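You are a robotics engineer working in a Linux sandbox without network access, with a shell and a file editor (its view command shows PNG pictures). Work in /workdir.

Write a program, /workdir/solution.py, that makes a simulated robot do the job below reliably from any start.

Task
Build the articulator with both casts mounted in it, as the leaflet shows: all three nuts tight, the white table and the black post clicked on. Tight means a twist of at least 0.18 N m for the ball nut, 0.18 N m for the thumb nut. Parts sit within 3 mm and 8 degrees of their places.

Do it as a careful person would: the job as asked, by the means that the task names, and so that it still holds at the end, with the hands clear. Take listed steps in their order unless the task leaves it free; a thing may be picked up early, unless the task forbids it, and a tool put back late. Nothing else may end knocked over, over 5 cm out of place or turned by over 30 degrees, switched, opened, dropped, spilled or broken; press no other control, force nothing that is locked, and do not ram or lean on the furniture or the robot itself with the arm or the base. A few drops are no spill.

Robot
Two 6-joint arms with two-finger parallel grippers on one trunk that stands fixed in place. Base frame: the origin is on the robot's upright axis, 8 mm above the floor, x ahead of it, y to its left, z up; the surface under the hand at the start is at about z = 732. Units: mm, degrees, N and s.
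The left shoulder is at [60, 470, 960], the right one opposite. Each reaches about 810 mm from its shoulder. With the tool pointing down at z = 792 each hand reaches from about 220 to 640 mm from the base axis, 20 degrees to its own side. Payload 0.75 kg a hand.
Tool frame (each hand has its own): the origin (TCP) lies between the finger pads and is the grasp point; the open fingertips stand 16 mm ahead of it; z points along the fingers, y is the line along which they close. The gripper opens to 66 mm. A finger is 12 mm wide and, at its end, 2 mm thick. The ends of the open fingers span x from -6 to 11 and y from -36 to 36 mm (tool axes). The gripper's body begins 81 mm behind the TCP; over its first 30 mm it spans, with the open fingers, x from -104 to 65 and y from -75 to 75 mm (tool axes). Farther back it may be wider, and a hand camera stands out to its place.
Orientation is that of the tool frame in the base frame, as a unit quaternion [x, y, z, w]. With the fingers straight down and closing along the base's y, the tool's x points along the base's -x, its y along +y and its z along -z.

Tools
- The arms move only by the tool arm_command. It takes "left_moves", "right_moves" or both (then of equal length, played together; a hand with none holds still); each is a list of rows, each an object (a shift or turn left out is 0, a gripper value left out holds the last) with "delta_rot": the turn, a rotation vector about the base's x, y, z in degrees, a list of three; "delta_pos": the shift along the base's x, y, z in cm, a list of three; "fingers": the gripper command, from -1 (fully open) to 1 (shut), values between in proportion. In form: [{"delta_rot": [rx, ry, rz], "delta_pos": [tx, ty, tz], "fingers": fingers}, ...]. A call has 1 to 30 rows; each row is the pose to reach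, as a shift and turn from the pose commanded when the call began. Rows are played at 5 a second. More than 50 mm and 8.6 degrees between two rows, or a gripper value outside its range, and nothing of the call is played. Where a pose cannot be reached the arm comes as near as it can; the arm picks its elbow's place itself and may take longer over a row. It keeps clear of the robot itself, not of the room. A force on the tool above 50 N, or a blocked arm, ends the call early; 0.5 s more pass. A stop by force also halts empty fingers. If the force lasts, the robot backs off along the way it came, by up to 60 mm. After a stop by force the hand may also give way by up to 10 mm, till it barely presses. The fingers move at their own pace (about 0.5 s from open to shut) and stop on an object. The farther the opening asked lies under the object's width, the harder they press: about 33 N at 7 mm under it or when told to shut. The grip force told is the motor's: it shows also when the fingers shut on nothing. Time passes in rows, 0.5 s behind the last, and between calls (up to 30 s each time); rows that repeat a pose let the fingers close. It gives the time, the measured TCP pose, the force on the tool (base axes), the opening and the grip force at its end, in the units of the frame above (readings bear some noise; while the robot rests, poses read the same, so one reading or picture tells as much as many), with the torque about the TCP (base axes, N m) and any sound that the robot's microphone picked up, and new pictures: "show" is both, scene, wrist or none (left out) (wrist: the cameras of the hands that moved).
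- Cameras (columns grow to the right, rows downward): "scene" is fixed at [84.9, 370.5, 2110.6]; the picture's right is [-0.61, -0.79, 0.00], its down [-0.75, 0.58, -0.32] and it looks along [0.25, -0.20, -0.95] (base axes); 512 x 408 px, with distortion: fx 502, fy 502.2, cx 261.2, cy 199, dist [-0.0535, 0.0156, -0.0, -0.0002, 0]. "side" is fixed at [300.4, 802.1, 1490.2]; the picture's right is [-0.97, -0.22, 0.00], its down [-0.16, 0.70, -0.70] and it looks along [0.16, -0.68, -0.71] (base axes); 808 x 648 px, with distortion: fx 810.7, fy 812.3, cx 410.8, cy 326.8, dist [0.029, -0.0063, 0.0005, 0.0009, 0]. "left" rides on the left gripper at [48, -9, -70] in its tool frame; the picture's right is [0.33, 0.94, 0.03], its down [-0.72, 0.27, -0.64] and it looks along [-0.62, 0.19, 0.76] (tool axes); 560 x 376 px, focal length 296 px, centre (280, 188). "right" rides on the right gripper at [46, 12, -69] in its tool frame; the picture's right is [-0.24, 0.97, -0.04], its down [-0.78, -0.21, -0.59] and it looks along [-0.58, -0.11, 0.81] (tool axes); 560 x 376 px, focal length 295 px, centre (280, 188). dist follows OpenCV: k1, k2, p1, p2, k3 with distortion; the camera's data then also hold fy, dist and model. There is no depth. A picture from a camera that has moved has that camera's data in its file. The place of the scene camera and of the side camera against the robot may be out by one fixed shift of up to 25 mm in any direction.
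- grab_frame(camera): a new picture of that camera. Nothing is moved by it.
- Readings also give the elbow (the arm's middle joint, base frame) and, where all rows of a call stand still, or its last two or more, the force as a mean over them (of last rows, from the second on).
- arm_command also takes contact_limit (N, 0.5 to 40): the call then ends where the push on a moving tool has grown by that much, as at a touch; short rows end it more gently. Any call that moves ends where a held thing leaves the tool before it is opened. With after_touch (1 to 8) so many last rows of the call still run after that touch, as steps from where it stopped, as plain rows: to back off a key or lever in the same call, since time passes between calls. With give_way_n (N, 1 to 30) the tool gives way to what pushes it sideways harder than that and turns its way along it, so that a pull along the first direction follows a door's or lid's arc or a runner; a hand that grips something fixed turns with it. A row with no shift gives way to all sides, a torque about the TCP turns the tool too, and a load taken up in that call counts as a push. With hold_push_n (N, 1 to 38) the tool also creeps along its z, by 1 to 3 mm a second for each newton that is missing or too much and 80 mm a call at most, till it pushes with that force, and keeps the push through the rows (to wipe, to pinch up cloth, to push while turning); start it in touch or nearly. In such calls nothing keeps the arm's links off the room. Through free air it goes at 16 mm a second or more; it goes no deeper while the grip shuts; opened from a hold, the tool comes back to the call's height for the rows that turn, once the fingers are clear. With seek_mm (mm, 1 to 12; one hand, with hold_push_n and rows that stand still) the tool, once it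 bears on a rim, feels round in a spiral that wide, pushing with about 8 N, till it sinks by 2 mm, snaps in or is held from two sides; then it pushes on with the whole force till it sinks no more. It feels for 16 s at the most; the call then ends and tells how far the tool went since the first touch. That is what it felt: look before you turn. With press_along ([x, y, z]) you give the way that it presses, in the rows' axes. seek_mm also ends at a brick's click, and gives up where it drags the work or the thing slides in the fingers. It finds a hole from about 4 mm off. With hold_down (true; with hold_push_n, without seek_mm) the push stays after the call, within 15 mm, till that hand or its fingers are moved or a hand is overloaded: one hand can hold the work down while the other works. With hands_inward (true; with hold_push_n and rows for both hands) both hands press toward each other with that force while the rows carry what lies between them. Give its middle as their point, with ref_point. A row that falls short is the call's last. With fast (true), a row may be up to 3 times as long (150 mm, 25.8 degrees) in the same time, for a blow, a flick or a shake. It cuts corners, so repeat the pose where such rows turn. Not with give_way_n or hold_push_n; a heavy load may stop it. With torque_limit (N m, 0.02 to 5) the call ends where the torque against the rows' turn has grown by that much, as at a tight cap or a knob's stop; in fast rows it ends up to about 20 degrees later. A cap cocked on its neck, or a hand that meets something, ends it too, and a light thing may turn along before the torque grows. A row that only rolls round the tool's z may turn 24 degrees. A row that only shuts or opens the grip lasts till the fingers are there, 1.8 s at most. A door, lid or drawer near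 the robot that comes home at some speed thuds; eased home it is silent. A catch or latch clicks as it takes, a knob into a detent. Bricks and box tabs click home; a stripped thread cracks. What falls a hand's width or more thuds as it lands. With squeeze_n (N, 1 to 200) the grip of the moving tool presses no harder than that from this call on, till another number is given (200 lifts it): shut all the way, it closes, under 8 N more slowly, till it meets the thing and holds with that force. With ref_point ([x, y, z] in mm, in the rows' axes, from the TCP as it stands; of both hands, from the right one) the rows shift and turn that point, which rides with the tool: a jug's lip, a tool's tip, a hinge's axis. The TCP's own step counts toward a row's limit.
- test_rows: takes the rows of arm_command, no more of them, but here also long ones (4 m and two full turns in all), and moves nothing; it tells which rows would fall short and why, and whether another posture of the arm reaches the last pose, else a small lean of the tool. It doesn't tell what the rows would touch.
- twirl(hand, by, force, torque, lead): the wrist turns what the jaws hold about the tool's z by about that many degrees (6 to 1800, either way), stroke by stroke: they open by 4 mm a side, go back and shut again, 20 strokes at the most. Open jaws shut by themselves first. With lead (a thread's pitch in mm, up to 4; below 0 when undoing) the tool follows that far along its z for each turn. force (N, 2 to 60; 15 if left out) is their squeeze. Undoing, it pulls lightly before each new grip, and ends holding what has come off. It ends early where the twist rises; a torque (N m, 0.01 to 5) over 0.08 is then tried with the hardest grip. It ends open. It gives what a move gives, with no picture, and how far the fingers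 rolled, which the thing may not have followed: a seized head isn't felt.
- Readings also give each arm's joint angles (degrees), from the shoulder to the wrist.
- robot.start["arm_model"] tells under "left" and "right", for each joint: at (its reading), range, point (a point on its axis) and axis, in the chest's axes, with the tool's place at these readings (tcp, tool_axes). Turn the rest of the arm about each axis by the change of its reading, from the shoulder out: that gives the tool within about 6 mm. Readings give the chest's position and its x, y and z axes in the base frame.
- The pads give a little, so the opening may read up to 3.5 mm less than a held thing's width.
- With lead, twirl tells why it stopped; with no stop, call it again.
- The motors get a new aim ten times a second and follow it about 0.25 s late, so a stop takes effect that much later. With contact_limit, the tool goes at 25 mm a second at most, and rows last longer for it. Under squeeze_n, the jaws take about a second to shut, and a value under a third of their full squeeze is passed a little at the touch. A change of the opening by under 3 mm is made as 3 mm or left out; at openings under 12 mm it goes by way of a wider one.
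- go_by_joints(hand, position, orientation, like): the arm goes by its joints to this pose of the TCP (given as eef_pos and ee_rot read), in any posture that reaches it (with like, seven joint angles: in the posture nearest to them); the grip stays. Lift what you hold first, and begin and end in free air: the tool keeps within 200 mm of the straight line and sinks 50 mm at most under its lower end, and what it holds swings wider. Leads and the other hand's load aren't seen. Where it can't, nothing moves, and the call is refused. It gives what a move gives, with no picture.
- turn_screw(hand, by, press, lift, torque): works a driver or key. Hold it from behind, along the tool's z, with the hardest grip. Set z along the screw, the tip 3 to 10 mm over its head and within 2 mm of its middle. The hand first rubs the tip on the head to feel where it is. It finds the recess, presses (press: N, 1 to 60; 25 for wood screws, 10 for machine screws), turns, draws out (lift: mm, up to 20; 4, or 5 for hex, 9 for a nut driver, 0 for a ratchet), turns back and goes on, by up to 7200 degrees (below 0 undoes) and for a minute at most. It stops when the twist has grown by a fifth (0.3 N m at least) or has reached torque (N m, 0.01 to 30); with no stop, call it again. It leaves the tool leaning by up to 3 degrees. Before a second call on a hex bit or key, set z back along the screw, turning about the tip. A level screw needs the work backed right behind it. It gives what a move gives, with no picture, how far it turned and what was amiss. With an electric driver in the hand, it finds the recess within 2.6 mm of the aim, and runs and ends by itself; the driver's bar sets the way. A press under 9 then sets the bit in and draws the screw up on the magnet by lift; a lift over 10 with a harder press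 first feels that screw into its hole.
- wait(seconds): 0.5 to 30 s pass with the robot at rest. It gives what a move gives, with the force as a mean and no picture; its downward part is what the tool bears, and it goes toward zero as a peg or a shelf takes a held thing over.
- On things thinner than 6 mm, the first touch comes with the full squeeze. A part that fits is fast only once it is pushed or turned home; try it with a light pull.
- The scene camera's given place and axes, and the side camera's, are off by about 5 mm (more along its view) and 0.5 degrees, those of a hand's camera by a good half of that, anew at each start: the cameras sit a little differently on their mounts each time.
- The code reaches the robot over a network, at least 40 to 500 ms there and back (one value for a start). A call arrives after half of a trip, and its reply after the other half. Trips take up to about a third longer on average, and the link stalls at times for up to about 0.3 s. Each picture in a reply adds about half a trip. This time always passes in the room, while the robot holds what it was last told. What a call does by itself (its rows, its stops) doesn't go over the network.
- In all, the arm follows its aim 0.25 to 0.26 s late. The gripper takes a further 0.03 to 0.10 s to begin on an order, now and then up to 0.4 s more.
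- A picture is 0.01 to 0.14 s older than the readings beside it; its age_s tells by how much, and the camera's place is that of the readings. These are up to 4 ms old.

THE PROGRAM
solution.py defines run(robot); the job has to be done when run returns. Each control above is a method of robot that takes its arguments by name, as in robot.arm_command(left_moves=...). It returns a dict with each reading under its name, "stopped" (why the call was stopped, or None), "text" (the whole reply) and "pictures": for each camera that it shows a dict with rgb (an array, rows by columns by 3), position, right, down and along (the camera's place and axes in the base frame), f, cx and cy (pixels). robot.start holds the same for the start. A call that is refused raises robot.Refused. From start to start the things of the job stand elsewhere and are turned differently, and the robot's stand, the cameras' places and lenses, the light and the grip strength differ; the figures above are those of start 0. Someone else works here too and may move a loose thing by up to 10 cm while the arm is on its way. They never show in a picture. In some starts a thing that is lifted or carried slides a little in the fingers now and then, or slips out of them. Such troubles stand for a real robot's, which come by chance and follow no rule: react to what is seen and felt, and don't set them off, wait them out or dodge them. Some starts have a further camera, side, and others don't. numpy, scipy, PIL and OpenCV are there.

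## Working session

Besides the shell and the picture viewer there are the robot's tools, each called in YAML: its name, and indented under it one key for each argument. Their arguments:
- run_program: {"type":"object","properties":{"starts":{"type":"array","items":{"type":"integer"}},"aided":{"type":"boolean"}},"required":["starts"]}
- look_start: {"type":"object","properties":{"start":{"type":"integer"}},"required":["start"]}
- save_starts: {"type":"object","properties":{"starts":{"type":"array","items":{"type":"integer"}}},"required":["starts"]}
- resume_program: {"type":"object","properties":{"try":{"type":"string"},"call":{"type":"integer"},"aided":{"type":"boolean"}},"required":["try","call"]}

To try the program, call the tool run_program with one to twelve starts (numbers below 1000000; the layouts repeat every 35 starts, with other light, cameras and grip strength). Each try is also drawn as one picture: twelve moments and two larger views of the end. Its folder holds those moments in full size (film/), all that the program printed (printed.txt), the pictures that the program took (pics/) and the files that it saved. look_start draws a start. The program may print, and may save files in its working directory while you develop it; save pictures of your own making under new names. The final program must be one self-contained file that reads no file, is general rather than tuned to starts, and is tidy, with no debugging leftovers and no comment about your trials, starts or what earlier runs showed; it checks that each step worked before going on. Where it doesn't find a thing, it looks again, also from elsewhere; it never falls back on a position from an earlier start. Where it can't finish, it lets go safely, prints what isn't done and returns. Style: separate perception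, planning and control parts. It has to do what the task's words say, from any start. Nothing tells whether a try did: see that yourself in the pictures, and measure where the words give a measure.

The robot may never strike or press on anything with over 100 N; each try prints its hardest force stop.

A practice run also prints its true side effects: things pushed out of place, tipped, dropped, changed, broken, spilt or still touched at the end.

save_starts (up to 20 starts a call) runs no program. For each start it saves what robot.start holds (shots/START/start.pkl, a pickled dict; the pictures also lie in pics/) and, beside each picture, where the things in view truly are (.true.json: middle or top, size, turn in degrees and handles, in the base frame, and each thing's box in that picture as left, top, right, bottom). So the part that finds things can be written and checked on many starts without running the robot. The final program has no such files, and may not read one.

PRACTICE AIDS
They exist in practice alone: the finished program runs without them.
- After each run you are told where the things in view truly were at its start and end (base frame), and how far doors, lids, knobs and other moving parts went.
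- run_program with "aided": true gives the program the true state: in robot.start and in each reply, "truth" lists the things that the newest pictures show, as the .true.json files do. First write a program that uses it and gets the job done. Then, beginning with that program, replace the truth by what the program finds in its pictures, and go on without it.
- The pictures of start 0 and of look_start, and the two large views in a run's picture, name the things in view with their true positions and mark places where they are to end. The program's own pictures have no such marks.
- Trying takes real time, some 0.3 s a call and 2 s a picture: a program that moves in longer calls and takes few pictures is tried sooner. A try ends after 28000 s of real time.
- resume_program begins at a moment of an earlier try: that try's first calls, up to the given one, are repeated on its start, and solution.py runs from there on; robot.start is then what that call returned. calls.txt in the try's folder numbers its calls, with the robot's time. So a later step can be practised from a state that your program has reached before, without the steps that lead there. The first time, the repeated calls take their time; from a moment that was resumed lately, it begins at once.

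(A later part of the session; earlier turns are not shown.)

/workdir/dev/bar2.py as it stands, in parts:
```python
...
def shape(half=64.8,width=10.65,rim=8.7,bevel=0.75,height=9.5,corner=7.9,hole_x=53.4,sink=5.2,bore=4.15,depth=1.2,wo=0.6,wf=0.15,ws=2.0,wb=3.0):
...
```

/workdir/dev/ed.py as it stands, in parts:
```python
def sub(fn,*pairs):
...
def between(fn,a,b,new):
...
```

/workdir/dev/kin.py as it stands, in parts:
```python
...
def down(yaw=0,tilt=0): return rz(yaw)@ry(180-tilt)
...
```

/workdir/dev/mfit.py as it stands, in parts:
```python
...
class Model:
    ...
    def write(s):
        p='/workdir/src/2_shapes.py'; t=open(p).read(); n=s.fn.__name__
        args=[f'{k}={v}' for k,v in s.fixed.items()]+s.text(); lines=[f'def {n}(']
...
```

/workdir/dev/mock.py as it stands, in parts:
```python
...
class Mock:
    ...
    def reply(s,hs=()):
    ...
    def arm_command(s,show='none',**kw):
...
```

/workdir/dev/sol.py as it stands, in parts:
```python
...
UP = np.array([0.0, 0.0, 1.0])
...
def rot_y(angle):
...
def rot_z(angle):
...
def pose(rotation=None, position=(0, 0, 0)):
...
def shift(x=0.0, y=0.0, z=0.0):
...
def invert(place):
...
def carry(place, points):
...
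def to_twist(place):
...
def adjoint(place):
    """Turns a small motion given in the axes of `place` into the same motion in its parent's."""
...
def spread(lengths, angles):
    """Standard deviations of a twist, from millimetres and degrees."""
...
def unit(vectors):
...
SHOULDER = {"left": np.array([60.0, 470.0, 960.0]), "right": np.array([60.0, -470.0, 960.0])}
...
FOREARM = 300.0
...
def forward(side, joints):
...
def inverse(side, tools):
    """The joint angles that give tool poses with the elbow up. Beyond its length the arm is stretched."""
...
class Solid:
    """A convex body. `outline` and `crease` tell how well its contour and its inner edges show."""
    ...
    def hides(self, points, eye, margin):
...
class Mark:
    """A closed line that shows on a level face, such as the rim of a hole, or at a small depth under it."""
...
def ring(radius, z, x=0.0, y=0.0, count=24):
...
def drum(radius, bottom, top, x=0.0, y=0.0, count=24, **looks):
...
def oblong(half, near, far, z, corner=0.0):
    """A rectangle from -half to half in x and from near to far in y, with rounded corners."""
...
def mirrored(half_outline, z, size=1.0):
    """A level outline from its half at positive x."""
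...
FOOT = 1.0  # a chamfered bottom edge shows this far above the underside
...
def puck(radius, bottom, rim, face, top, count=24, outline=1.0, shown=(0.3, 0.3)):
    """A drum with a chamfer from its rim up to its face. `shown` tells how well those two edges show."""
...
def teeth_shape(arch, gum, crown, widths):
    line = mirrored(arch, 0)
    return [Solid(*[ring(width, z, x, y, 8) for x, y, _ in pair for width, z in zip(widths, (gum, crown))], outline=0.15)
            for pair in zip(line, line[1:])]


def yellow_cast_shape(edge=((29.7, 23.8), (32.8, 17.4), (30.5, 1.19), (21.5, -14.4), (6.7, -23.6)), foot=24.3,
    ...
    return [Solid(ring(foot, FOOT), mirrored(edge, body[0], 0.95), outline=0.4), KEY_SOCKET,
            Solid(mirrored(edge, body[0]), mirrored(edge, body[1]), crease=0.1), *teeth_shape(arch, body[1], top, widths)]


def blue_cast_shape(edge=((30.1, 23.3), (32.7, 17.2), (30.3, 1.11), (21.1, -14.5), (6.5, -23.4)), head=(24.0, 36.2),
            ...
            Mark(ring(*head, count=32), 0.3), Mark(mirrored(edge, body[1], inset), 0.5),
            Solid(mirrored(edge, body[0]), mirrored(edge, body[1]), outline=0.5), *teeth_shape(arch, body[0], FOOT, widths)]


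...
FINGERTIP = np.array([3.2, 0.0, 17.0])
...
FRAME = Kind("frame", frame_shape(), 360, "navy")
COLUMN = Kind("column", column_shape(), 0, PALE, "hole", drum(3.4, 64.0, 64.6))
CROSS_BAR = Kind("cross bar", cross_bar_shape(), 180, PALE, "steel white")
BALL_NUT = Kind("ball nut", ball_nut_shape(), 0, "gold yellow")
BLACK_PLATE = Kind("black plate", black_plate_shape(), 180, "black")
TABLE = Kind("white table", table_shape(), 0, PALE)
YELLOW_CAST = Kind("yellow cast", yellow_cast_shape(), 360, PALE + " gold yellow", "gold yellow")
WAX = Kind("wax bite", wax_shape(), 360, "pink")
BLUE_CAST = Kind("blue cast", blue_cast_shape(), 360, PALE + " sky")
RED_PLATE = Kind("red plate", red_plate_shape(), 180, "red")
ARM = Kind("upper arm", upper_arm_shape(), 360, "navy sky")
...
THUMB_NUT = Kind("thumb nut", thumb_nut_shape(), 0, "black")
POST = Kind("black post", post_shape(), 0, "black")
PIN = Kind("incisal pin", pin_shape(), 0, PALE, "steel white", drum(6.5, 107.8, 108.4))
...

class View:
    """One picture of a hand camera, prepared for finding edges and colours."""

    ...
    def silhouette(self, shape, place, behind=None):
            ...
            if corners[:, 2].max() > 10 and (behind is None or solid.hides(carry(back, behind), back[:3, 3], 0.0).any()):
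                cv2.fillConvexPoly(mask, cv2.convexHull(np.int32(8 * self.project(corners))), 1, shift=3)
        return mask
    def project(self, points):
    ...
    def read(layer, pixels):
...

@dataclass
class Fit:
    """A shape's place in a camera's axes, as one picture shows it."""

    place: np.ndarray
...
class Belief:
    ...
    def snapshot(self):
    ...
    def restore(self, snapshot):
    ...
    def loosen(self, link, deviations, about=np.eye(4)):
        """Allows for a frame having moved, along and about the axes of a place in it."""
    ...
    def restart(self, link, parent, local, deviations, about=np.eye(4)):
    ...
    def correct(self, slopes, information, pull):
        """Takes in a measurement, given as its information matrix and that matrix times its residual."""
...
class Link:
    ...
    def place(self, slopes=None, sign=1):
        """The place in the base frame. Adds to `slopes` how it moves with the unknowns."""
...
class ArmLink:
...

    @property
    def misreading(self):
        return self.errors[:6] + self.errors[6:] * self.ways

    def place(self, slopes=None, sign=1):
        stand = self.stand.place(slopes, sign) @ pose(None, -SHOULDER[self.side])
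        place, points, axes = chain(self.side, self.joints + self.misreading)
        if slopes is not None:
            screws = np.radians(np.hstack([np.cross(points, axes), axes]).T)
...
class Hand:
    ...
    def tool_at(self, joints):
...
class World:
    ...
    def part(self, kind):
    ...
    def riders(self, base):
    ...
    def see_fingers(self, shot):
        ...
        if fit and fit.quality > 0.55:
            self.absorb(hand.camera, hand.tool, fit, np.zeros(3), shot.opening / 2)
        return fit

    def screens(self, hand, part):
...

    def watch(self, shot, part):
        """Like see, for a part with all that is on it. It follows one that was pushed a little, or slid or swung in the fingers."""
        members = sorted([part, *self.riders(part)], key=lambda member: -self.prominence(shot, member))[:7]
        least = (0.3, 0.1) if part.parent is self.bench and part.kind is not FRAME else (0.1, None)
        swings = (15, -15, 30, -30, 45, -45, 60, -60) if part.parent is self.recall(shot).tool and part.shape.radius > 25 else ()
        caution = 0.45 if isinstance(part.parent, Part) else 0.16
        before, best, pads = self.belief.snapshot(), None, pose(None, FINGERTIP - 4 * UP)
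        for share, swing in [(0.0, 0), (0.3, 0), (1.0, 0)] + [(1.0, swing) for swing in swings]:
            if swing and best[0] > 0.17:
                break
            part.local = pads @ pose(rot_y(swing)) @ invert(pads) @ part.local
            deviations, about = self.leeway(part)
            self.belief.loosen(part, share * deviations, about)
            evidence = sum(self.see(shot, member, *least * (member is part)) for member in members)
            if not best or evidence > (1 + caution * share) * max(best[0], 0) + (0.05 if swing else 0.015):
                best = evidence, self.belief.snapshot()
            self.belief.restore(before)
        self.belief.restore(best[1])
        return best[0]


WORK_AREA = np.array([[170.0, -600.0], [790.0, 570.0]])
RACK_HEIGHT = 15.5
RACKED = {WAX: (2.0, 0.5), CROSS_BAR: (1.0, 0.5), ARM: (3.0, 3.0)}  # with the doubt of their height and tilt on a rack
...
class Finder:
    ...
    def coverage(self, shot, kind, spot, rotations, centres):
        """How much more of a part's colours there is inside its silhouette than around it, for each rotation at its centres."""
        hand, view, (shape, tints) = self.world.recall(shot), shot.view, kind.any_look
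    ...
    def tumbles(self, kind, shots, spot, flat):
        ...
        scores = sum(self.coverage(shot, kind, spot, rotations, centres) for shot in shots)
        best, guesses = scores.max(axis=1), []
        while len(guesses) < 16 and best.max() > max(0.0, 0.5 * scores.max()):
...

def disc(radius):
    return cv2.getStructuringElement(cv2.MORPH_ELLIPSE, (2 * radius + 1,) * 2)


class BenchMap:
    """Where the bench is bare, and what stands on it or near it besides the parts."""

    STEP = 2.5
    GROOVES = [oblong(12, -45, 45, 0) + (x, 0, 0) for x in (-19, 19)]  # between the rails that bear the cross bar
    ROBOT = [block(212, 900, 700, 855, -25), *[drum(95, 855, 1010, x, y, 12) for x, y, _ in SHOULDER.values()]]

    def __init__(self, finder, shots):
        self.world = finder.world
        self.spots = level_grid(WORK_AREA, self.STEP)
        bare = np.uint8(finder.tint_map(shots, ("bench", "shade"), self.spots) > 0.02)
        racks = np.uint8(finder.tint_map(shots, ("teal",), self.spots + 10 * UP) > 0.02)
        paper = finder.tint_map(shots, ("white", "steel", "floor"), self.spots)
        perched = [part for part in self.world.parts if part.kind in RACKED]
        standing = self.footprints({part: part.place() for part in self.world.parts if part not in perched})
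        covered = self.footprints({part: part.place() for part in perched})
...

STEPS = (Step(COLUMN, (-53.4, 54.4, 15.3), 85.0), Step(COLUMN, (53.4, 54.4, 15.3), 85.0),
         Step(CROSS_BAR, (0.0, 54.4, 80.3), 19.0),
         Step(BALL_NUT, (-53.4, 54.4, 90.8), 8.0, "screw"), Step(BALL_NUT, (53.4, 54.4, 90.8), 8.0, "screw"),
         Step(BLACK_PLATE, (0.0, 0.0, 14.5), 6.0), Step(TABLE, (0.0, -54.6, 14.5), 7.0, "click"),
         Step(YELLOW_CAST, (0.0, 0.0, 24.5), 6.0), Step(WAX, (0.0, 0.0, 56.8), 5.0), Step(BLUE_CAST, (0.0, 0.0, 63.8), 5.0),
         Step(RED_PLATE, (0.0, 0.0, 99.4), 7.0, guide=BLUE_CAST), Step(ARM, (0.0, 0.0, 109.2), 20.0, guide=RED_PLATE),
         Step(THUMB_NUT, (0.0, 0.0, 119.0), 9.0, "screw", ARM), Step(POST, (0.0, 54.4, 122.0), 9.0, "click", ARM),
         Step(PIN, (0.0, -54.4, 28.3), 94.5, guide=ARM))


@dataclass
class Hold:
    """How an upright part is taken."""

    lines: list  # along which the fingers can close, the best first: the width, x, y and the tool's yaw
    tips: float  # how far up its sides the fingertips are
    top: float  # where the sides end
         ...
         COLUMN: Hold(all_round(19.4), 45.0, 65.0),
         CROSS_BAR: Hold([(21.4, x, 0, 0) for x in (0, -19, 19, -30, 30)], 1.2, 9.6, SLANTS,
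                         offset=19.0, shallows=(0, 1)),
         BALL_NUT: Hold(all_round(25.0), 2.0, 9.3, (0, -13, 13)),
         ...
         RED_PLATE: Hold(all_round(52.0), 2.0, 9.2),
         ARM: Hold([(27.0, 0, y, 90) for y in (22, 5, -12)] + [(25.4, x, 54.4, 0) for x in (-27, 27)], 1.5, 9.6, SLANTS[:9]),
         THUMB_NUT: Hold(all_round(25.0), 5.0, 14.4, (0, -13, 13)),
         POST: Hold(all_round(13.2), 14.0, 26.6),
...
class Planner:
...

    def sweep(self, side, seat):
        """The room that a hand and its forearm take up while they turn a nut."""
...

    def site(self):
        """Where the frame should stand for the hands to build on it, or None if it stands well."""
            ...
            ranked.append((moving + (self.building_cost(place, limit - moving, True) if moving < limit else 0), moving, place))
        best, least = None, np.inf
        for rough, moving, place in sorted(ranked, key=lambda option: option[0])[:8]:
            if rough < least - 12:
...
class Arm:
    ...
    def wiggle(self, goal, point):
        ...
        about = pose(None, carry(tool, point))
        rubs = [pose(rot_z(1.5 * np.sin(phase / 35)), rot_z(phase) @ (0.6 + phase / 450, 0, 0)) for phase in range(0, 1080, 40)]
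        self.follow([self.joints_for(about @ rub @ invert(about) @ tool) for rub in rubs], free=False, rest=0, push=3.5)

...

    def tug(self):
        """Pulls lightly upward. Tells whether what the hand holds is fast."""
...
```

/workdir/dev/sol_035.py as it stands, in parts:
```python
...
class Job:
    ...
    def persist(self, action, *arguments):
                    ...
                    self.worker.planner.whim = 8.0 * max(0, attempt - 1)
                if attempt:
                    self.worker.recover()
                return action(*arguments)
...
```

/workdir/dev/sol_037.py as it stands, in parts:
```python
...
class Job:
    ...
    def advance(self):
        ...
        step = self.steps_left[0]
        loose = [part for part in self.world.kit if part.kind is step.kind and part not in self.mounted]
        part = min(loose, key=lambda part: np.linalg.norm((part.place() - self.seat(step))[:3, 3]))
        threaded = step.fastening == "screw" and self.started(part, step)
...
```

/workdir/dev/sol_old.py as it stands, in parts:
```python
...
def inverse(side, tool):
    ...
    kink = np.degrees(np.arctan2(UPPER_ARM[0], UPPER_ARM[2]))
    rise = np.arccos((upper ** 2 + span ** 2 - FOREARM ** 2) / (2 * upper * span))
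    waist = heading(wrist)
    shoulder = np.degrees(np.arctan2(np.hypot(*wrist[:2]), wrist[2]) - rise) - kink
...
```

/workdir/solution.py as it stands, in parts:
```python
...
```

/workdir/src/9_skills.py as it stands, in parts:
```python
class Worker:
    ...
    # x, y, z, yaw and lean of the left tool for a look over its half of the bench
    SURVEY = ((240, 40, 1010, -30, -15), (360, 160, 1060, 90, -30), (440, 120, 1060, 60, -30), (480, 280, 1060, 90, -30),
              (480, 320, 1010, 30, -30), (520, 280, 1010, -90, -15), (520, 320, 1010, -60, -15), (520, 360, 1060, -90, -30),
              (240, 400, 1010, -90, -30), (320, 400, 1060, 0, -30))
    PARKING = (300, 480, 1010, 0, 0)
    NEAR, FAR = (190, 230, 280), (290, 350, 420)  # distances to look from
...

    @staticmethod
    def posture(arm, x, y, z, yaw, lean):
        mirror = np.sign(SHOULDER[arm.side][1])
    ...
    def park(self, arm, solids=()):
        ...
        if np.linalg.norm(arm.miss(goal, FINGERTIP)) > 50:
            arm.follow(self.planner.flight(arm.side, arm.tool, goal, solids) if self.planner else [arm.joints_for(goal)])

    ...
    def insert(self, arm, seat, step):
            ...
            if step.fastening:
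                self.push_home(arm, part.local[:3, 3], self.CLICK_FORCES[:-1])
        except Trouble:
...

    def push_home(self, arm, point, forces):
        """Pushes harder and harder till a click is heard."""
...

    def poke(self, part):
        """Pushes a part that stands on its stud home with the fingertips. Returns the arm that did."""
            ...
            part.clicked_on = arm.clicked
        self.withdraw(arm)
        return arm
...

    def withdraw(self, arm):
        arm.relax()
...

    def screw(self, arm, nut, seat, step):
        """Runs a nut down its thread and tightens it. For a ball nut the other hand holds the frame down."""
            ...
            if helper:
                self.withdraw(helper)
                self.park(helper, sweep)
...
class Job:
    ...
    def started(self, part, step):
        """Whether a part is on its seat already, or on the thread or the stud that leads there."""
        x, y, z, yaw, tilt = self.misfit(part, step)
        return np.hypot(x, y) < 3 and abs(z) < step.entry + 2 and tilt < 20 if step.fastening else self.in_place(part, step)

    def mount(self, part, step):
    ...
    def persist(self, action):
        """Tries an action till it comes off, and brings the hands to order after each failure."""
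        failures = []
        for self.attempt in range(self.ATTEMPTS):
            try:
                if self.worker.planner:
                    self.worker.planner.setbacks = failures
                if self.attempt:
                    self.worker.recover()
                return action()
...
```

```bash
cd /workdir && cp dev/sol.py solution.py && cat > dev/lint.py <<'EOF'
import ast,re,collections
s=open('/workdir/dev/sol.py').read(); t=ast.parse(s); L=s.split('\n')
use=collections.Counter([n.id for n in ast.walk(t) if isinstance(n,ast.Name) and isinstance(n.ctx,ast.Load)]+[n.attr for n in ast.walk(t) if isinstance(n,ast.Attribute) and isinstance(n.ctx,ast.Load)])
for n in ast.walk(t):
    nm=n.name if isinstance(n,(ast.FunctionDef,ast.ClassDef)) else n.attr if isinstance(n,ast.Attribute) else n.id if isinstance(n,ast.Name) else None
    if nm and not use[nm] and not nm.startswith('_') and nm!='run': print('unused',nm,n.lineno)
    if isinstance(n,ast.FunctionDef):
        ld={m.id for m in ast.walk(n) if isinstance(m,ast.Name) and isinstance(m.ctx,ast.Load)}
        un=[m.id for m in ast.walk(n) if isinstance(m,ast.Name) and m.id not in ld and m.id!='_']+[a.arg for a in n.args.args if a.arg not in ld and a.arg not in('_',)]
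        if un: print('local',n.name,un)
        if n.end_lineno-n.lineno>32: print('long',n.name,n.end_lineno-n.lineno)
for n in t.body:
    if isinstance(n,(ast.FunctionDef,ast.ClassDef)):
        i=min([n.lineno]+[d.lineno for d in n.decorator_list])-1
        if not(L[i-1]=='' and (L[i-2]=='' or L[i-2].startswith('#'))): print('blank before',n.name)
        if n.end_lineno+2<len(L) and L[n.end_lineno:n.end_lineno+2]!=['','']: print('blank after',n.name)
if '\n\n\n\n' in s: print('3 blanks')
print(len(L),'lines;',sum(len(l)>120 for l in L),'long')
EOF
python dev/lint.py; cd src; awk 'length>120{print substr(FILENAME,1,1)":"FNR":"$0}' *.py | sed 's/:  */:/' | cut -c1-60
```

```text
local sweep ['self']
local follow ['learnt', 'learnt']
local push_home ['self']
local withdraw ['self']
local started ['yaw']
blank after Planner
2695 lines; 74 long
1:123:shoulder = np.arctan2(np.hypot(x, y), z) - np.arccos((
2:22:return [Solid(ring(radius, bottom, count=count), ring(r
2:34:def cross_bar_shape(half=65.1, width=10.65, rim=8.5, be
2:36:pieces = [Solid(oblong(half, -width, width, FOOT, corne
2:71:return [Solid(*[ring(width, z, x, y, 8) for x, y, _ in 
2:79:Solid(mirrored(edge, body[0]), mirrored(edge, body[1]),
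2:87:Solid(mirrored(edge, body[0]), mirrored(edge, body[1]),
2:118:drum(shaft, tip[1], neck, count=12, outline=0.3), *puc
3:31:xx, xy, yy = (cv2.transform(a * b, np.ones((1, 3))) for
3:52:if corners[:, 2].max() > 10 and (behind is None or soli
3:119:for layer, keep, step in ((self.view.soft_grain, 12, 1
3:176:return Fit(found, information, pull + information @ tw
4:80:self.correct(adjoint(invert(about)) @ slopes, informati
5:13:return joints + slopes.T @ np.linalg.solve(slopes @ slo
5:83:return self.arm.stand.place() @ pose(None, -SHOULDER[se
5:143:floor = block_diag(blur ** 2 * (np.eye(3) + np.outer(r
5:225:"""Like see, for a part with all that is on it. It fol
5:228:swings = (15, -15, 30, -30, 45, -45, 60, -60) if part.
6:25:"""Where in a shot neither a finger nor a known part sh
6:78:yaws = np.arange(0, max(kind.period, 1) if abs(posture[
6:86:scores.append(cv2.filter2D(tints, -1, inside / inside.s
6:92:best[(np.linalg.norm(spots - spots[cell], axis=-1) < 0.
6:105:belief.restart(part, world.bench, place, spread((size,
6:106:evidence = sum(world.see(shot, part, 0.15 if riders el
6:117:corners = carry(invert(forward(shot.side, shot.joints 
6:149:riders = sorted((rider for rider in self.world.riders(
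6:161:scores = np.array([cv2.GaussianBlur(layer, (0, 0), blu
6:167:found[1:1] = [carry(group[0], kind.shape.centre) for g
6:184:"""How much more of a part's colours there is inside i
6:188:half, middle, zoom = int(1.3 * shape.radius / cell) + 
6:189:tint = cv2.GaussianBlur((view.tint(tints, hand.bench_c
6:196:cv2.fillConvexPoly(inside, cv2.convexHull(np.int32(8 *
6:198:matches = cv2.filter2D(tint, -1, inside / inside.sum()
6:208:lowest = np.array([carry(resting(shape, turn, np.zeros
6:215:guesses.append((pose(rotation, centre - scale * rotati
6:242:return (1 - 0.7 * np.median(unexplained)) * np.interp(
6:286:grooves = self.draw(carry(part.place(), groove) for pa
6:313:column, row = np.moveaxis(np.clip(np.rint(self.cells(p
6:323:"""The pixels of a view that show the bench or what li
7:22:Step(YELLOW_CAST, (0.0, 0.0, 24.5), 6.0), Step(WAX, (0.
7:63:ARM: Hold([(27.0, 0, y, 90) for y in (22, 5, -12)] + [(
7:122:for (width, *spot, yaw), flip, lean, tilt, shallow in 
7:162:heights = np.where(radii > 8, self.bench.read(self.ben
7:167:near = np.all((local > shape.bounds[0] - far - radii[:
7:214:depth = np.clip((above.max() - 1.5 - 5 * abs(np.sin(np
7:268:slides = np.array([[length * rot_z(yaw) @ unit(inward)
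7:272:key=lambda slide: max(np.linalg.norm(inward - slide), 
7:277:reaches = [np.abs(np.linalg.norm(spots[..., :2] - shou
7:311:brink = np.degrees(np.arctan2(*np.ptp(part.shape.body.
7:318:return self.way(part, part.place(), seat, Obstacles(se
7:345:best = min(best, (cost + obstacles.crowding(tool, roun
7:396:"""Goes through the steps with the frame at a place: e
7:403:sides = self.screwing_sides(step, frame, layout) if st
7:426:"""The parts that the growing articulator would stand 
7:430:leg = self.way(part, start, seat, later, sides, step, 
7:459:ranked.append((moving + (self.building_cost(place, lim
7:487:across = [lifted(hand.tool_at(joints), 1.0, cruise, re
7:488:gap = min(obstacles.gaps(carry(hand.tool_at(joints), b
8:102:reply = self.robot.arm_command(**{f"{self.side}_moves"
8:142:"""Forgets the learnt leads, and twitches till frictio
8:192:each = (forward(self.side, self.joints + self.give(sel
8:199:rubs = [pose(rot_z(1.5 * np.sin(phase / 35)), rot_z(ph
9:7:SURVEY = ((240, 40, 1010, -30, -15), (360, 160, 1060, 90
9:8:(480, 320, 1010, 30, -30), (520, 280, 1010, -90, -15), (
9:35:arm.follow(self.planner.flight(arm.side, arm.tool, goal
9:56:arm.follow([arm.joints_for(self.posture(arm, x - abs(as
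9:211:arm.follow(arm.line(arm.tool @ shift(z=-24), 6) + [arm
9:334:"""Sets the nut in a hand on its thread and gives it a
9:375:self.belief.restart(nut, self.frame, invert(self.frame
9:406:"""Frees the hands and raises them. What one of them h
9:454:seat[:2, 3] = carry(self.world.sized(self.world.part(s
9:491:return np.hypot(x, y) < 3 and abs(z) < step.entry + 2 
9:501:arm = worker.arms[min(sides, key=sides.get) if started
9:560:part = nearest([part for part in self.world.kit if par
```

run_program:
  starts: [140,141]

```text
start 140: the program ran to its end; ended at 1804 s after 646 calls; force stops 0; side effects: none; picture: runs/042_start140/film.png
truly, at the start (base frame, mm): articulator frame middle [446.0, 88.0, 782.0], turned -96.0 degrees; column middle [417.0, 413.0, 765.0], turned -156.0 degrees; column middle [331.0, 430.0, 765.0], turned -33.0 degrees; cross bar middle [581.0, 294.0, 753.0], turned 71.0 degrees; black mounting plate middle [574.0, -53.0, 740.0], turned -112.0 degrees; yellow mounted cast middle [635.0, -157.0, 751.0], turned -31.0 degrees; wax bite middle [536.0, -166.0, 752.0], turned -98.0 degrees; blue mounted cast middle [371.0, -95.0, 754.0], turned 174.0 degrees; red mounting plate middle [589.0, 48.0, 747.0], turned -54.0 degrees; upper arm middle [484.0, 305.0, 758.0], turned -104.0 degrees; incisal pin middle [397.0, 198.0, 797.0], turned -70.0 degrees; ball nut middle [337.0, 75.0, 746.0], turned 117.0 degrees; ball nut middle [286.0, 73.0, 746.0], turned -61.0 degrees; pin table middle [290.0, 163.0, 739.0], turned 175.0 degrees; thumb nut middle [450.0, -74.0, 740.0], turned 59.0 degrees; prop post middle [542.0, 405.0, 739.0], turned 141.0 degrees
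truly, at the end (base frame, mm): articulator frame middle [343.0, -13.0, 782.0], turned 103.0 degrees; column middle [300.0, -77.0, 781.0], turned -141.0 degrees; column middle [277.0, 27.0, 781.0], turned -100.0 degrees; cross bar middle [289.0, -25.0, 819.0], turned -77.0 degrees; black mounting plate middle [341.0, -13.0, 756.0], turned 103.0 degrees; yellow mounted cast middle [341.0, -14.0, 776.0], turned 102.0 degrees; wax bite middle [341.0, -14.0, 795.0], turned 101.0 degrees; blue mounted cast middle [342.0, -14.0, 818.0], turned 100.0 degrees; red mounting plate middle [341.0, -14.0, 847.0], turned -80.0 degrees; upper arm middle [341.0, -15.0, 853.0], turned 102.0 degrees; incisal pin middle [395.0, -3.0, 817.0], turned 44.0 degrees; ball nut middle [276.0, 27.0, 837.0], turned 61.0 degrees; ball nut middle [300.0, -77.0, 837.0], turned 122.0 degrees; pin table middle [394.0, -1.0, 755.0], turned 10.0 degrees; thumb nut middle [341.0, -14.0, 860.0], turned 165.0 degrees; prop post middle [289.0, -26.0, 871.0], turned -107.0 degrees
The articulator is built.

start 141: the program ran to its end; ended at 1713 s after 677 calls; force stops 0; side effects: none; picture: runs/042_start141/film.png
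truly, at the start (base frame, mm): articulator frame middle [367.0, -30.0, 779.0], turned 100.0 degrees; column middle [542.0, 260.0, 763.0], turned -34.0 degrees; column middle [373.0, 332.0, 763.0], turned 28.0 degrees; cross bar middle [624.0, 126.0, 752.0], turned -108.0 degrees; black mounting plate middle [327.0, -159.0, 739.0], turned -138.0 degrees; yellow mounted cast middle [537.0, -10.0, 749.0], turned -7.0 degrees; wax bite middle [326.0, -252.0, 751.0], turned -113.0 degrees; blue mounted cast middle [370.0, -408.0, 752.0], turned 148.0 degrees; red mounting plate middle [457.0, -162.0, 745.0], turned -162.0 degrees; upper arm middle [517.0, 168.0, 757.0], turned -19.0 degrees; incisal pin middle [394.0, 109.0, 793.0], turned -95.0 degrees; ball nut middle [681.0, 228.0, 744.0], turned 68.0 degrees; ball nut middle [439.0, 300.0, 744.0], turned 114.0 degrees; pin table middle [413.0, 190.0, 747.0], turned 178.0 degrees; thumb nut middle [606.0, -100.0, 738.0], turned 1.0 degrees; prop post middle [591.0, -48.0, 738.0], turned -12.0 degrees
truly, at the end (base frame, mm): articulator frame middle [361.0, -44.0, 779.0], turned 42.0 degrees; column middle [363.0, 30.0, 778.0], turned 17.0 degrees; column middle [287.0, -39.0, 778.0], turned -77.0 degrees; cross bar middle [324.0, -4.0, 814.0], turned -138.0 degrees; black mounting plate middle [359.0, -43.0, 753.0], turned 42.0 degrees; yellow mounted cast middle [359.0, -43.0, 773.0], turned 42.0 degrees; wax bite middle [359.0, -43.0, 792.0], turned 41.0 degrees; blue mounted cast middle [359.0, -43.0, 813.0], turned 41.0 degrees; red mounting plate middle [359.0, -44.0, 841.0], turned -140.0 degrees; upper arm middle [359.0, -43.0, 847.0], turned 42.0 degrees; incisal pin middle [394.0, -82.0, 812.0],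 turned -20.0 degrees; ball nut middle [363.0, 30.0, 831.0], turned -117.0 degrees; ball nut middle [286.0, -38.0, 831.0], turned 14.0 degrees; pin table middle [394.0, -82.0, 753.0], turned -151.0 degrees; thumb nut middle [359.0, -44.0, 853.0], turned -169.0 degrees; prop post middle [324.0, -5.0, 864.0], turned 81.0 degrees
The articulator is built.
```

```bash
cd /workdir && cp dev/sol.py dev/sol_042.py && cp dev/stub.py solution.py && cat >> dev/ed.py <<'EOF'

def line(fn,*pairs):
    """replaces the line (and as many following ones as the key has trailing '+') that starts with a key"""
    fn='/workdir/src/'+fn; L=open(fn).read().split('\n')
    for key,new in pairs:
        n=len(key)-len(key.rstrip('@')); key=key.rstrip('@')
        I=[i for i,l in enumerate(L) if l.strip().startswith(key)]; assert len(I)==1,(fn,key,I)
        i=I[0]; ind=L[i][:len(L[i])-len(L[i].lstrip())]
        L[i:i+1+n]=[(ind+x if not x.startswith('<') else x[1:]) if x else '' for x in new.split('\n')]
    open(fn,'w').write('\n'.join(L))
EOF
cat > /tmp/e4.py <<'EOF'
import sys; sys.path.insert(0,'/workdir/dev')
from ed import *
line('1_geometry.py',('shoulder = np.arctan2(np.hypot','''rise = np.arccos((upper ** 2 + span ** 2 - FOREARM ** 2) / (2 * upper * span))
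shoulder = np.arctan2(np.hypot(x, y), z) - rise - kink'''))
line('2_shapes.py',
('return [Solid(ring(radius, bottom, count=count)@','''foot, edge, crown = (ring(*size, count=count) for size in ((radius, bottom), (radius, rim), (face, top)))
return [Solid(foot, edge, crown, outline=outline), Mark(edge, shown[0]), Mark(crown, shown[1])]'''),
('def cross_bar_shape@@@@','''def cross_bar_shape(half=65.1, width=10.65, rim=8.5, bevel=0.9, height=9.5, corner=7.9, hole_x=53.3, hole=(5.2, 4.2)):
    face = oblong(half - bevel, bevel - width, width - bevel, height, corner - bevel)
    pieces = [Solid(*[oblong(half, -width, width, z, corner) for z in (FOOT, rim)], face, outline=0.4)]
    for x in (-hole_x, hole_x):
        pieces += [Mark(ring(hole[0], height, x), 2.5), Mark(ring(hole[1], height, x), 2.0, depth=1.2)]'''),
('return [Solid(*[ring(width, z, x, y, 8)@','''teeth = [[ring(width, z, x, y, 8) for width, z in zip(widths, (gum, crown))] for x, y, _ in mirrored(arch, 0)]
return [Solid(*tooth, *neighbour, outline=0.15) for tooth, neighbour in zip(teeth, teeth[1:])]'''),
('Solid(mirrored(edge, body[0]), mirrored(edge, body[1]), crease','''Solid(mirrored(edge, body[0]), mirrored(edge, body[1]), crease=0.1),
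*teeth_shape(arch, body[1], top, widths)]'''),
('Solid(mirrored(edge, body[0]), mirrored(edge, body[1]), outline','''Solid(mirrored(edge, body[0]), mirrored(edge, body[1]), outline=0.5),
*teeth_shape(arch, body[0], FOOT, widths)]'''),
('drum(shaft, tip[1], neck','''drum(shaft, tip[1], neck, count=12, outline=0.3),
*puck(radius, neck, rim, face, height, outline=0.5, shown=(0.5, 1.0))]'''))
sub('2_shapes.py',('    line = mirrored(arch, 0)\n',''))
line('3_fit.py',
('xx, xy, yy =','xx, xy, yy = (cv2.transform(term, np.ones((1, 3))) for term in (across * across, across * down, down * down))'),
('if corners[:, 2].max() > 10 and','''in_front = behind is None or solid.hides(carry(back, behind), back[:3, 3], 0.0).any()
if in_front and corners[:, 2].max() > 10:'''),
('for layer, keep, step in','''soft, sharp = self.view.soft_grain, self.view.grain
for layer, keep, step in ((soft, 12, 1.2), (sharp, 5, 0.6), (sharp, 1, 0.0)):'''),
('return Fit(found','''quality = np.average(agree, weights=contour.weights)
return Fit(found, information, pull + information @ twist, quality, contour.share)'''),
('cv2.fillConvexPoly(mask','fill(mask, self.project(corners))'),
('class View:','''def disc(radius):
    return cv2.getStructuringElement(cv2.MORPH_ELLIPSE, (2 * radius + 1,) * 2)


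def fill(mask, pixels):
    """Marks the convex hull of some pixels."""
    cv2.fillConvexPoly(mask, cv2.convexHull(np.int32(8 * pixels)), 1, shift=3)


def contrast_map(layer, outlines, half, rim):
    """For each pixel of a layer, by how much more it holds inside a figure centred there than in a rim around it."""
    inside = np.zeros((2 * half + 1,) * 2, np.float32)
    for outline in outlines:
        fill(inside, outline + half)
    around = cv2.dilate(inside, disc(rim)) - inside
    return cv2.filter2D(layer, -1, inside / inside.sum() - around / around.sum(), borderType=cv2.BORDER_CONSTANT)


class View:'''))
line('4_belief.py',('self.correct(adjoint(invert(about))','''residual = to_twist(invert(believed @ about) @ place @ about)
self.correct(adjoint(invert(about)) @ slopes, information, information @ residual)'''))
line('5_world.py',
('return joints + slopes.T','''miss = reply[f"{side}_eef_pos"] - tool[:3, 3]
return joints + slopes.T @ np.linalg.solve(slopes @ slopes.T + 10 * np.eye(3), miss)'''),
('def joints_for(self, tool):@@@','''@property
def mounting(self):
    """The small motion that takes the arm from where it should stand to where it truly does."""
    return self.arm.stand.place() @ shift(*-SHOULDER[self.side])

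def joints_for(self, tool):
    """The joint readings at which the tool truly has this pose."""
    return inverse(self.side, invert(self.mounting) @ tool @ invert(self.tool.local)) - self.arm.misreading'''),
('return self.arm.stand.place() @ pose(None','return self.mounting @ forward(self.side, joints + self.arm.misreading)'),
('floor = block_diag(','floor = blur ** 2 * block_diag(np.eye(3) + np.outer(ray, ray) / radius ** 2, (1.5 / radius) ** 2 * np.eye(3))'))
sub('5_world.py',('''shot.opening / 2)
        return fit
''','''shot.opening / 2)
'''))
between('5_world.py','    def watch',None,'''    def watch(self, shot, part):
        """Like see, for a part with all that is on it.

        It follows a part that was pushed a little, or that slid or swung in the fingers."""
        members = sorted([part, *self.riders(part)], key=lambda member: -self.prominence(shot, member))[:7]
        demands = {part: (0.3, 0.1) if part.parent is self.bench and part.kind is not FRAME else (0.1, None)}
        may_swing = part.parent is self.recall(shot).tool and part.shape.radius > 25
        swings = (15, -15, 30, -30, 45, -45, 60, -60) if may_swing else ()
        caution = 0.45 if isinstance(part.parent, Part) else 0.16
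        before, best, pads = self.belief.snapshot(), None, pose(None, FINGERTIP - 4 * UP)
        for share, swing in [(0.0, 0), (0.3, 0), (1.0, 0)] + [(1.0, swing) for swing in swings]:
            if swing and best[0] > 0.17:
                break
            part.local = pads @ pose(rot_y(swing)) @ invert(pads) @ part.local
            deviations, about = self.leeway(part)
            self.belief.loosen(part, share * deviations, about)
            evidence = sum(self.see(shot, member, *demands.get(member, ())) for member in members)
            if not best or evidence > (1 + caution * share) * max(best[0], 0) + (0.05 if swing else 0.015):
                best = evidence, self.belief.snapshot()
            self.belief.restore(before)
        self.belief.restore(best[1])
        return best[0]
''')
sub('6_find.py',('''def disc(radius):
    return cv2.getStructuringElement(cv2.MORPH_ELLIPSE, (2 * radius + 1,) * 2)


''',''))
line('6_find.py',
('"""Where in a shot neither','"""Where a shot shows neither a finger nor a known part, nor what lies beside the mapped bench."""'),
('yaws = np.arange(0, max(kind.period@@@@@@@@','''period = max(kind.period, 1) if abs(posture[2, 2]) > 0.99 else 360
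yaws = np.arange(0, period, 10 if kind.shape.radius > 60 else 15)
scores = [contrast_map(tints, [(corners @ rot_z(yaw).T)[:, 1::-1] / step for corners in solids], half, 3)
          for yaw in yaws]'''),
('best[(np.linalg.norm(spots - spots[cell]','''nearby = np.linalg.norm(spots - spots[cell], axis=-1) < 0.4 * kind.shape.radius
best[nearby | (best < 0.5 * best[cell])] = 0'''),
('belief.restart(part, world.bench, place, spread((size@@','''deviations = spread((size, size, 0.05 + rise), (tilt, tilt, max(tilt, 5.0)))
belief.restart(part, world.bench, place, deviations, level)
evidence = 0.0
for shot in sorted(shots, key=lambda shot: -self.outlook(shot, part)):
    evidence += world.see(shot, part, 0.15 if riders else 0.4, 0.15)
    evidence += sum(world.see(shot, rider) for rider in riders)
evidence /= 1 + tilt / 60'''),
('corners = carry(invert(forward(shot.side@','''camera = forward(shot.side, shot.joints + hand.arm.errors[:6]) @ hand.camera.local
corners = carry(invert(camera) @ part.place(), part.shape.corners[::4])'''),
('riders = sorted((rider for rider@','''riders = [rider for rider in self.world.riders(frame) if rider.kind.period]
if riders:
    top = max(riders, key=lambda rider: rider.local[2, 3])'''),
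('scores = np.array([cv2.GaussianBlur(layer@','''scores = [cv2.GaussianBlur(layer, (0, 0), blur) - cv2.GaussianBlur(layer, (0, 0), 3 * blur) for layer in layers]
scores, found = np.array(scores) * (1 - spots[..., 2] / 400), []'''),
('found[1:1] =','''groups = self.propose(kind, shots, area, np.eye(3), None)[:2]
found[1:1] = [carry(group[0], kind.shape.centre) for group in groups]'''),
('"""How much more of a part\'s colours there is inside its silh','"""How much more of a part\'s colours lies inside its silhouette than around it, by rotation and centre."""'),
('half, middle, zoom =@@@@@@@@@@','''half = int(1.3 * shape.radius / cell) + 3
middle, zoom = view.project(carry(back, spot)), carry(back, spot)[2] / view.focal / cell
tint = (view.tint(tints, hand.bench_colour) - 0.3) * self.open_pixels(shot)
tint = cv2.GaussianBlur(tint, (0, 0), 0.4 / zoom)
tint = cv2.warpAffine(tint, np.column_stack([zoom * np.eye(2), 2 * half - zoom * middle]), (4 * half, 4 * half))
scores = []
for rotation, points in zip(rotations, centres):
    bodies = [spot + self.world.scale * (solid.corners - shape.centre) @ rotation.T for solid in shape.solids]
    outlines = [zoom * (view.project(carry(back, corners)) - middle) for corners in bodies]
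    matches = contrast_map(tint, outlines, half, 2)'''),
('lowest = np.array([carry(resting','''rests = [resting(shape, rotation, np.zeros(3), scale) for rotation in rotations]
lowest = np.array([carry(rest, scale * shape.centre)[2:] for rest in rests])'''),
('best, guesses = scores.max(axis=1), []','best, guesses, doubt = scores.max(axis=1), [], (0.7, 0.7) if flat else (4.0, 9.0)'),
('guesses.append((pose(rotation, centre','guesses.append((pose(rotation, centre - scale * rotation @ shape.centre), doubt))'),
('return (1 - 0.7 * np.median','''odds = np.interp(sunk, (2, 6), (1, 0.6)) * (1 if part.local[2, 2] > 0.98 else 0.92)
return odds * (1 - 0.7 * np.median(unexplained))'''),
('grooves = self.draw(','''bars = [part.place() for part in perched if part.kind is CROSS_BAR]
grooves = self.draw(carry(bar, groove) for bar in bars for groove in self.GROOVES)'''),
('column, row = np.moveaxis@','''cells = np.clip(np.rint(self.cells(points)), 0, np.array(layer.shape[::-1]) - 1).astype(int)
return layer[cells[..., 1], cells[..., 0]]'''),
('cv2.fillConvexPoly(mask','fill(mask, self.cells(corners))'),
('"""The pixels of a view that show the bench','"""The pixels of a view that show the bench or what lies on it. `back` is the base in the camera\'s axes."""'))
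EOF
python /tmp/e4.py && ./build.sh && python dev/lint.py
```

```text
local sweep ['self']
local follow ['learnt', 'learnt']
local push_home ['self']
local withdraw ['self']
local started ['yaw']
blank after Planner
2727 lines; 35 long
```

```bash
cd /workdir && cat > /tmp/e5.py <<'EOF'
import sys; sys.path.insert(0,'/workdir/dev')
from ed import *
between('7_plan.py','STEPS = (','\n\n@dataclass\nclass Hold','''STEPS = (Step(COLUMN, (-53.4, 54.4, 15.3), 85.0),
         Step(COLUMN, (53.4, 54.4, 15.3), 85.0),
         Step(CROSS_BAR, (0.0, 54.4, 80.3), 19.0),
         Step(BALL_NUT, (-53.4, 54.4, 90.8), 8.0, "screw"),
         Step(BALL_NUT, (53.4, 54.4, 90.8), 8.0, "screw"),
         Step(BLACK_PLATE, (0.0, 0.0, 14.5), 6.0),
         Step(TABLE, (0.0, -54.6, 14.5), 7.0, "click"),
         Step(YELLOW_CAST, (0.0, 0.0, 24.5), 6.0),
         Step(WAX, (0.0, 0.0, 56.8), 5.0),
         Step(BLUE_CAST, (0.0, 0.0, 63.8), 5.0),
         Step(RED_PLATE, (0.0, 0.0, 99.4), 7.0, guide=BLUE_CAST),
         Step(ARM, (0.0, 0.0, 109.2), 20.0, guide=RED_PLATE),
         Step(THUMB_NUT, (0.0, 0.0, 119.0), 9.0, "screw", ARM),
         Step(POST, (0.0, 54.4, 122.0), 9.0, "click", ARM),
         Step(PIN, (0.0, -54.4, 28.3), 94.5, guide=ARM))
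''')
line('7_plan.py',
('CROSS_BAR: Hold(@','CROSS_BAR: Hold([(21.4, x, 0, 0) for x in (0, -19, 19, -30, 30)],\n                1.2, 9.6, SLANTS, offset=19.0, shallows=(0, 1)),'),
('ARM: Hold(','ARM: Hold([(27.0, 0, y, 90) for y in (22, 5, -12)] + [(25.4, x, 54.4, 0) for x in (-27, 27)],\n          1.5, 9.6, SLANTS[:9]),'),
('for (width, *spot, yaw), flip, lean, tilt, shallow in','''ways = product(hold.lines, (0, 180), LEANS, hold.tilts, hold.shallows)
for (width, *spot, yaw), flip, lean, tilt, shallow in ways:'''),
('heights = np.where(radii > 8@','''bench = self.bench
heights = np.where(radii > 8, bench.read(bench.broad_heights, points), bench.read(bench.heights, points))
gaps = [(points[:, 2] - radii - heights - bench.world.bench_height).min()]'''),
('near = np.all((local >','near = np.maximum(shape.bounds[0] - local, local - shape.bounds[1]).max(axis=1) < far + radii'),
('depth = np.clip((above.max()','''room = above.max() - 1.5 - 5 * abs(np.sin(np.radians(lean)))
depth = np.clip(room / np.cos(np.radians(lean)), 2.5, 5.0)'''),
('slides = np.array([[length@@@@','''ways = np.array([rot_z(yaw) @ unit(inward) for yaw in range(-60, 61, 10)])
slides = ways[:, None] * np.arange(0, 130, 5)[:, None]
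margins = self.bench.read(room, slides[:, :, None] + carry(self.world.sized(start), SOLE)).min(axis=2)
free = np.minimum.accumulate(margins, axis=1) >= np.clip(margins[0, 0], 4, 10)
slides = np.vstack([np.zeros(3), slides[free]])
costs = np.linalg.norm(inward - slides, axis=1).clip(HEAVING_REACH - 10) + 0.2 * np.linalg.norm(slides, axis=1)
return shift(*slides[costs.argmin()])'''),
('reaches = [np.abs(np.linalg.norm','reaches = [abs(np.linalg.norm((spots - shoulder)[..., :2], axis=-1) - 470) for shoulder in SHOULDER.values()]'),
('brink = np.degrees','''width, height = np.ptp(part.shape.body.corners, axis=0)[1:]
brink = np.degrees(np.arctan2(width, height)) - 20  # a slant from which it falls upright'''),
('return self.way(part, part.place(), seat, Obst','''obstacles, spots = Obstacles(self.bench, layout), self.relay_spots(part, layout)
return self.way(part, part.place(), seat, obstacles, sides, step, spots)'''),
('best = min(best, (cost + obstacles.crowding(tool','''cost += obstacles.crowding(tool, round(hand.opening) + 9)
best = min(best, (cost, place), key=lambda way: way[0])'''),
('"""Goes through the steps with the frame','''"""Goes through the steps with the frame at a place.

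Gives each step with its part, its seat, the other parts' places by then and the hands that can do it."""'''),
('sides = self.screwing_sides(step, frame, layout) if','''screwed = step.fastening == "screw"
sides = self.screwing_sides(step, frame, layout) if screwed else dict.fromkeys(SHOULDER, 0)'''),
('"""The parts that the growing','"""The parts that the growing articulator would hem in, each with a leg that takes it elsewhere now."""'),
('leg = self.way(part, start, seat, later','''spots = self.relay_spots(part, self.layout(part))
leg = self.way(part, start, seat, later, sides, step, spots, early=now)[0]'''),
('def sweep(self, side, seat):','@staticmethod\ndef sweep(side, seat):'),
('across = [lifted(@','''across = [lifted(hand.tool_at(mix), 1.0, cruise, reach) for mix in np.linspace(up[-1], down[-1], count)]
tools = map(hand.tool_at, across)
gap = min(obstacles.gaps(carry(tool, balls[:, :3]), balls[:, 3], 25).min() for tool in tools)'''))
between('7_plan.py','    def site(self)','        best, least = None, np.inf\n        for rough','''    def clear_places(self, layout):
        """Places with room for the frame, those first from which the hands reach its nuts best."""
        room, options = self.bench.room(layout), []
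        spots = self.bench.spots[::4, ::4].reshape(-1, 3) + self.world.bench_height * UP
        spots = spots[(spots[:, 0] < 560) & (np.abs(spots[:, 1]) < 330) & (self.bench.read(room, spots) > 35)]
        nuts = np.array([step.seat for step in STEPS if step.fastening == "screw"])
        for yaw in range(0, 360, 15):
            margin = self.bench.read(room, spots[:, None] + self.world.scale * SOLE @ rot_z(yaw).T).min(axis=1)
            reaches = np.array([np.linalg.norm((spots[:, None] + nuts @ rot_z(yaw).T - shoulder)[..., :2], axis=-1)
                                for shoulder in SHOULDER.values()])
            costs = 3 * (reaches.min(axis=0).max(axis=1) - 525).clip(0) + reaches[..., -1].max(axis=0).clip(545)
            costs += np.where(margin > 8, 1.5 * (35 - margin).clip(0), np.inf)
            for _ in range(3):
                options.append((costs.min(), pose(rot_z(yaw), spots[costs.argmin()])))
                costs[np.linalg.norm(spots - spots[costs.argmin()], axis=1) < 50] = np.inf
        return [place for cost, place in sorted(options, key=lambda option: option[0]) if cost < np.inf]

    def site(self):
        """Where the frame should stand for the hands to build on it, or None if it stands well."""
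        frame = self.world.part(FRAME)
        obstacles = Obstacles(self.bench, self.layout(frame))
        ranked = [(self.building_cost(frame.place(), np.inf, True), 0.0, None)]
        for place in self.clear_places(self.layout(frame)):
            limit = min(option[0] for option in ranked) + 25
            if len(ranked) > 24 and limit < np.inf:
                break
            moving = RELAY_COST + min(self.leg(frame, frame.place(), place, obstacles).cost,
                                      2 * RELAY_COST + self.leg(frame, place, place, obstacles).cost)
            building = self.building_cost(place, limit - moving, True) if moving < limit else np.inf
            ranked.append((moving + building, moving, place))
''')
open('/workdir/src/7_plan.py','a').write('\n')
line('8_control.py',
('reply = self.robot.arm_command(','''reply = self.robot.arm_command(**{f"{self.side}_moves": moves}, **options,
                               show="none" if rows else show)'''),
('"""Forgets the learnt leads','"""Forgets the learnt leads, and twitches till friction stops the call: that puts the aim where the arm is."""'),
('each = (forward(self.side','''loaded = forward(self.side, self.joints + self.give(self.joints, FINGERTIP))
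each = loaded[2, 3] - forward(self.side, self.joints)[2, 3]'''),
('rubs = [pose(rot_z','''rubs = [pose(rot_z(1.5 * np.sin(phase / 35)), rot_z(phase) @ (0.6 + phase / 450, 0, 0))
        for phase in range(0, 1080, 40)]'''),
('for way, learnt in self.learnt.items():@','''for way in self.learnt:
    self.learnt[way] += np.where(ways == way, 0.25, 0.08 * np.abs(ways)) * lag'''))
line('9_skills.py',
('SURVEY = (@@','''SURVEY = ((240, 40, 1010, -30, -15), (360, 160, 1060, 90, -30), (440, 120, 1060, 60, -30),
          (480, 280, 1060, 90, -30), (480, 320, 1010, 30, -30), (520, 280, 1010, -90, -15),
          (520, 320, 1010, -60, -15), (520, 360, 1060, -90, -30), (240, 400, 1010, -90, -30),
          (320, 400, 1060, 0, -30))'''),
('arm.follow(self.planner.flight(arm.side, arm.tool, goal, solids) if','''path = self.planner.flight(arm.side, arm.tool, goal, solids) if self.planner else [arm.joints_for(goal)]
arm.follow(path)'''),
('arm.follow([arm.joints_for(self.posture(','''goal = self.posture(arm, x - abs(aside), y, z, yaw + aside, lean)
arm.follow([arm.joints_for(goal)], rest=3, show="wrist")'''),
('arm.follow(arm.line(arm.tool @ shift(z=-24)@','''slowly = arm.line(arm.tool @ shift(z=-24), 6)
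arm.follow(slowly + [arm.joints_for(arm.tool @ shift(z=-back)) for back in (38, 55)], show="wrist")'''),
('"""Sets the nut in a hand on its thread','"""Sets the nut in a hand on its thread and gives it a turn. If it has not caught, it is turned back first."""'),
('self.belief.restart(nut, self.frame','''local = invert(self.frame.place()) @ shift(z=height) @ seat()
self.belief.restart(nut, self.frame, local, spread((0.5, 0.5, 0.6), 0.3))'''),
('"""Frees the hands and raises','"""Frees the hands and raises them. What one holds is put away, or failing that, let down where it is."""'),
('seat[:2, 3] = carry(self.world.sized(self.world.part','''guide = self.world.sized(self.world.part(step.guide).place())
seat[:2, 3] = carry(guide, np.subtract(step.seat, own.seat))[:2]'''),
('arm = worker.arms[min(sides','''side = min(sides, key=sides.get) if started else self.fetch(part, self.seat(step), sides, step).side
arm = worker.arms[side]'''),
('part = nearest([part for part in self.world.kit','''loose = [part for part in self.world.kit if part.kind is step.kind and part not in self.mounted]
part = nearest(loose, self.seat(step))'''),
('def push_home(self, arm','@staticmethod\ndef push_home(arm, point, forces):'),
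('def withdraw(self, arm','@staticmethod\ndef withdraw(arm):'))
sub('9_skills.py',('''        x, y, z, yaw, tilt = self.misfit(part, step)
        return np.hypot(x, y) < 3 and abs(z) < step.entry + 2 and tilt < 20 if step.fastening else self.in_place(part, step)
''','''        if not step.fastening:
            return self.in_place(part, step)
        x, y, z, _, tilt = self.misfit(part, step)
        return np.hypot(x, y) < 3 and abs(z) < step.entry + 2 and tilt < 20
'''))
# push_home and withdraw belong to the arm
between('9_skills.py','    @staticmethod\n    def push_home','    def poke','')
between('9_skills.py','    @staticmethod\n    def withdraw','    def screw','')
sub('8_control.py',('    def tug(self):','''    def push_home(self, point, forces):
        """Pushes harder and harder till a click is heard."""
        height = self.tool[2, 3]
        for force in forces:
            if self.clicked or self.tool[2, 3] < height - 7 or not self.press(force, point):
                break

    def withdraw(self):
        self.relax()
        self.move(shift(z=6) @ self.tool, 3, rest=0)
        self.move(self.tool @ shift(z=-55), 12, show="wrist")

    def tug(self):'''))
s=open('/workdir/src/9_skills.py').read()
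s=s.replace('self.push_home(arm, ','arm.push_home(').replace('self.withdraw(arm)','arm.withdraw()').replace('self.withdraw(helper)','helper.withdraw()')
s=s.replace('''        failures = []
        for self.attempt in range(self.ATTEMPTS):
            try:
''','''        failures = []
        for attempt in range(self.ATTEMPTS):
            self.attempt = attempt
            try:
''').replace('''                if self.attempt:
                    self.worker.recover()''','''                if attempt:
                    self.worker.recover()''')
open('/workdir/src/9_skills.py','w').write(s)
EOF
python /tmp/e5.py && ./build.sh && python dev/lint.py; awk 'length>120' dev/sol.py; cd dev; export OPENBLAS_NUM_THREADS=1; (timeout 550 python mock.py 4 > /tmp/a.txt 2>&1 &  (timeout 300 python tf.py 131; timeout 200 python tp.py 11) > /tmp/b.txt 2>&1; wait; tail -n 8 /tmp/a.txt | cut -c1-200; cut -c1-260 /tmp/b.txt)
```

```text
2767 lines; 0 long
Setback: the white table has not clicked.
Setback: the white table has not clicked.
Setback: the white table has not clicked.
Setback: the white table has not clicked.
Setback: the white table has not clicked.
Setback: the white table has not clicked.
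Giving up: too many setbacks in one step. Not done: white table, yellow cast, wax bite, blue cast, red plate, upper arm, thumb nut, black post, incisal pin.
ok 278 0
131 69 1.021 ['[ 5.2 -3.7  0. ]'] [0 0 0 0 0 0 0 0 0 0 0 0 0 0 0 0 0]
11 67s 3s [310.  10.] 30 fra:l8d70 CLEAR black post:r45 col:l0 col:l0 bar:l0 nut:l0(13) nut:l0 bla:r-30 tab:l-8 yel:r0t-10(8) bit:r0 blu:r8 red:r0 arm:l0 nut:l0 pos:l0 pin:l15
```

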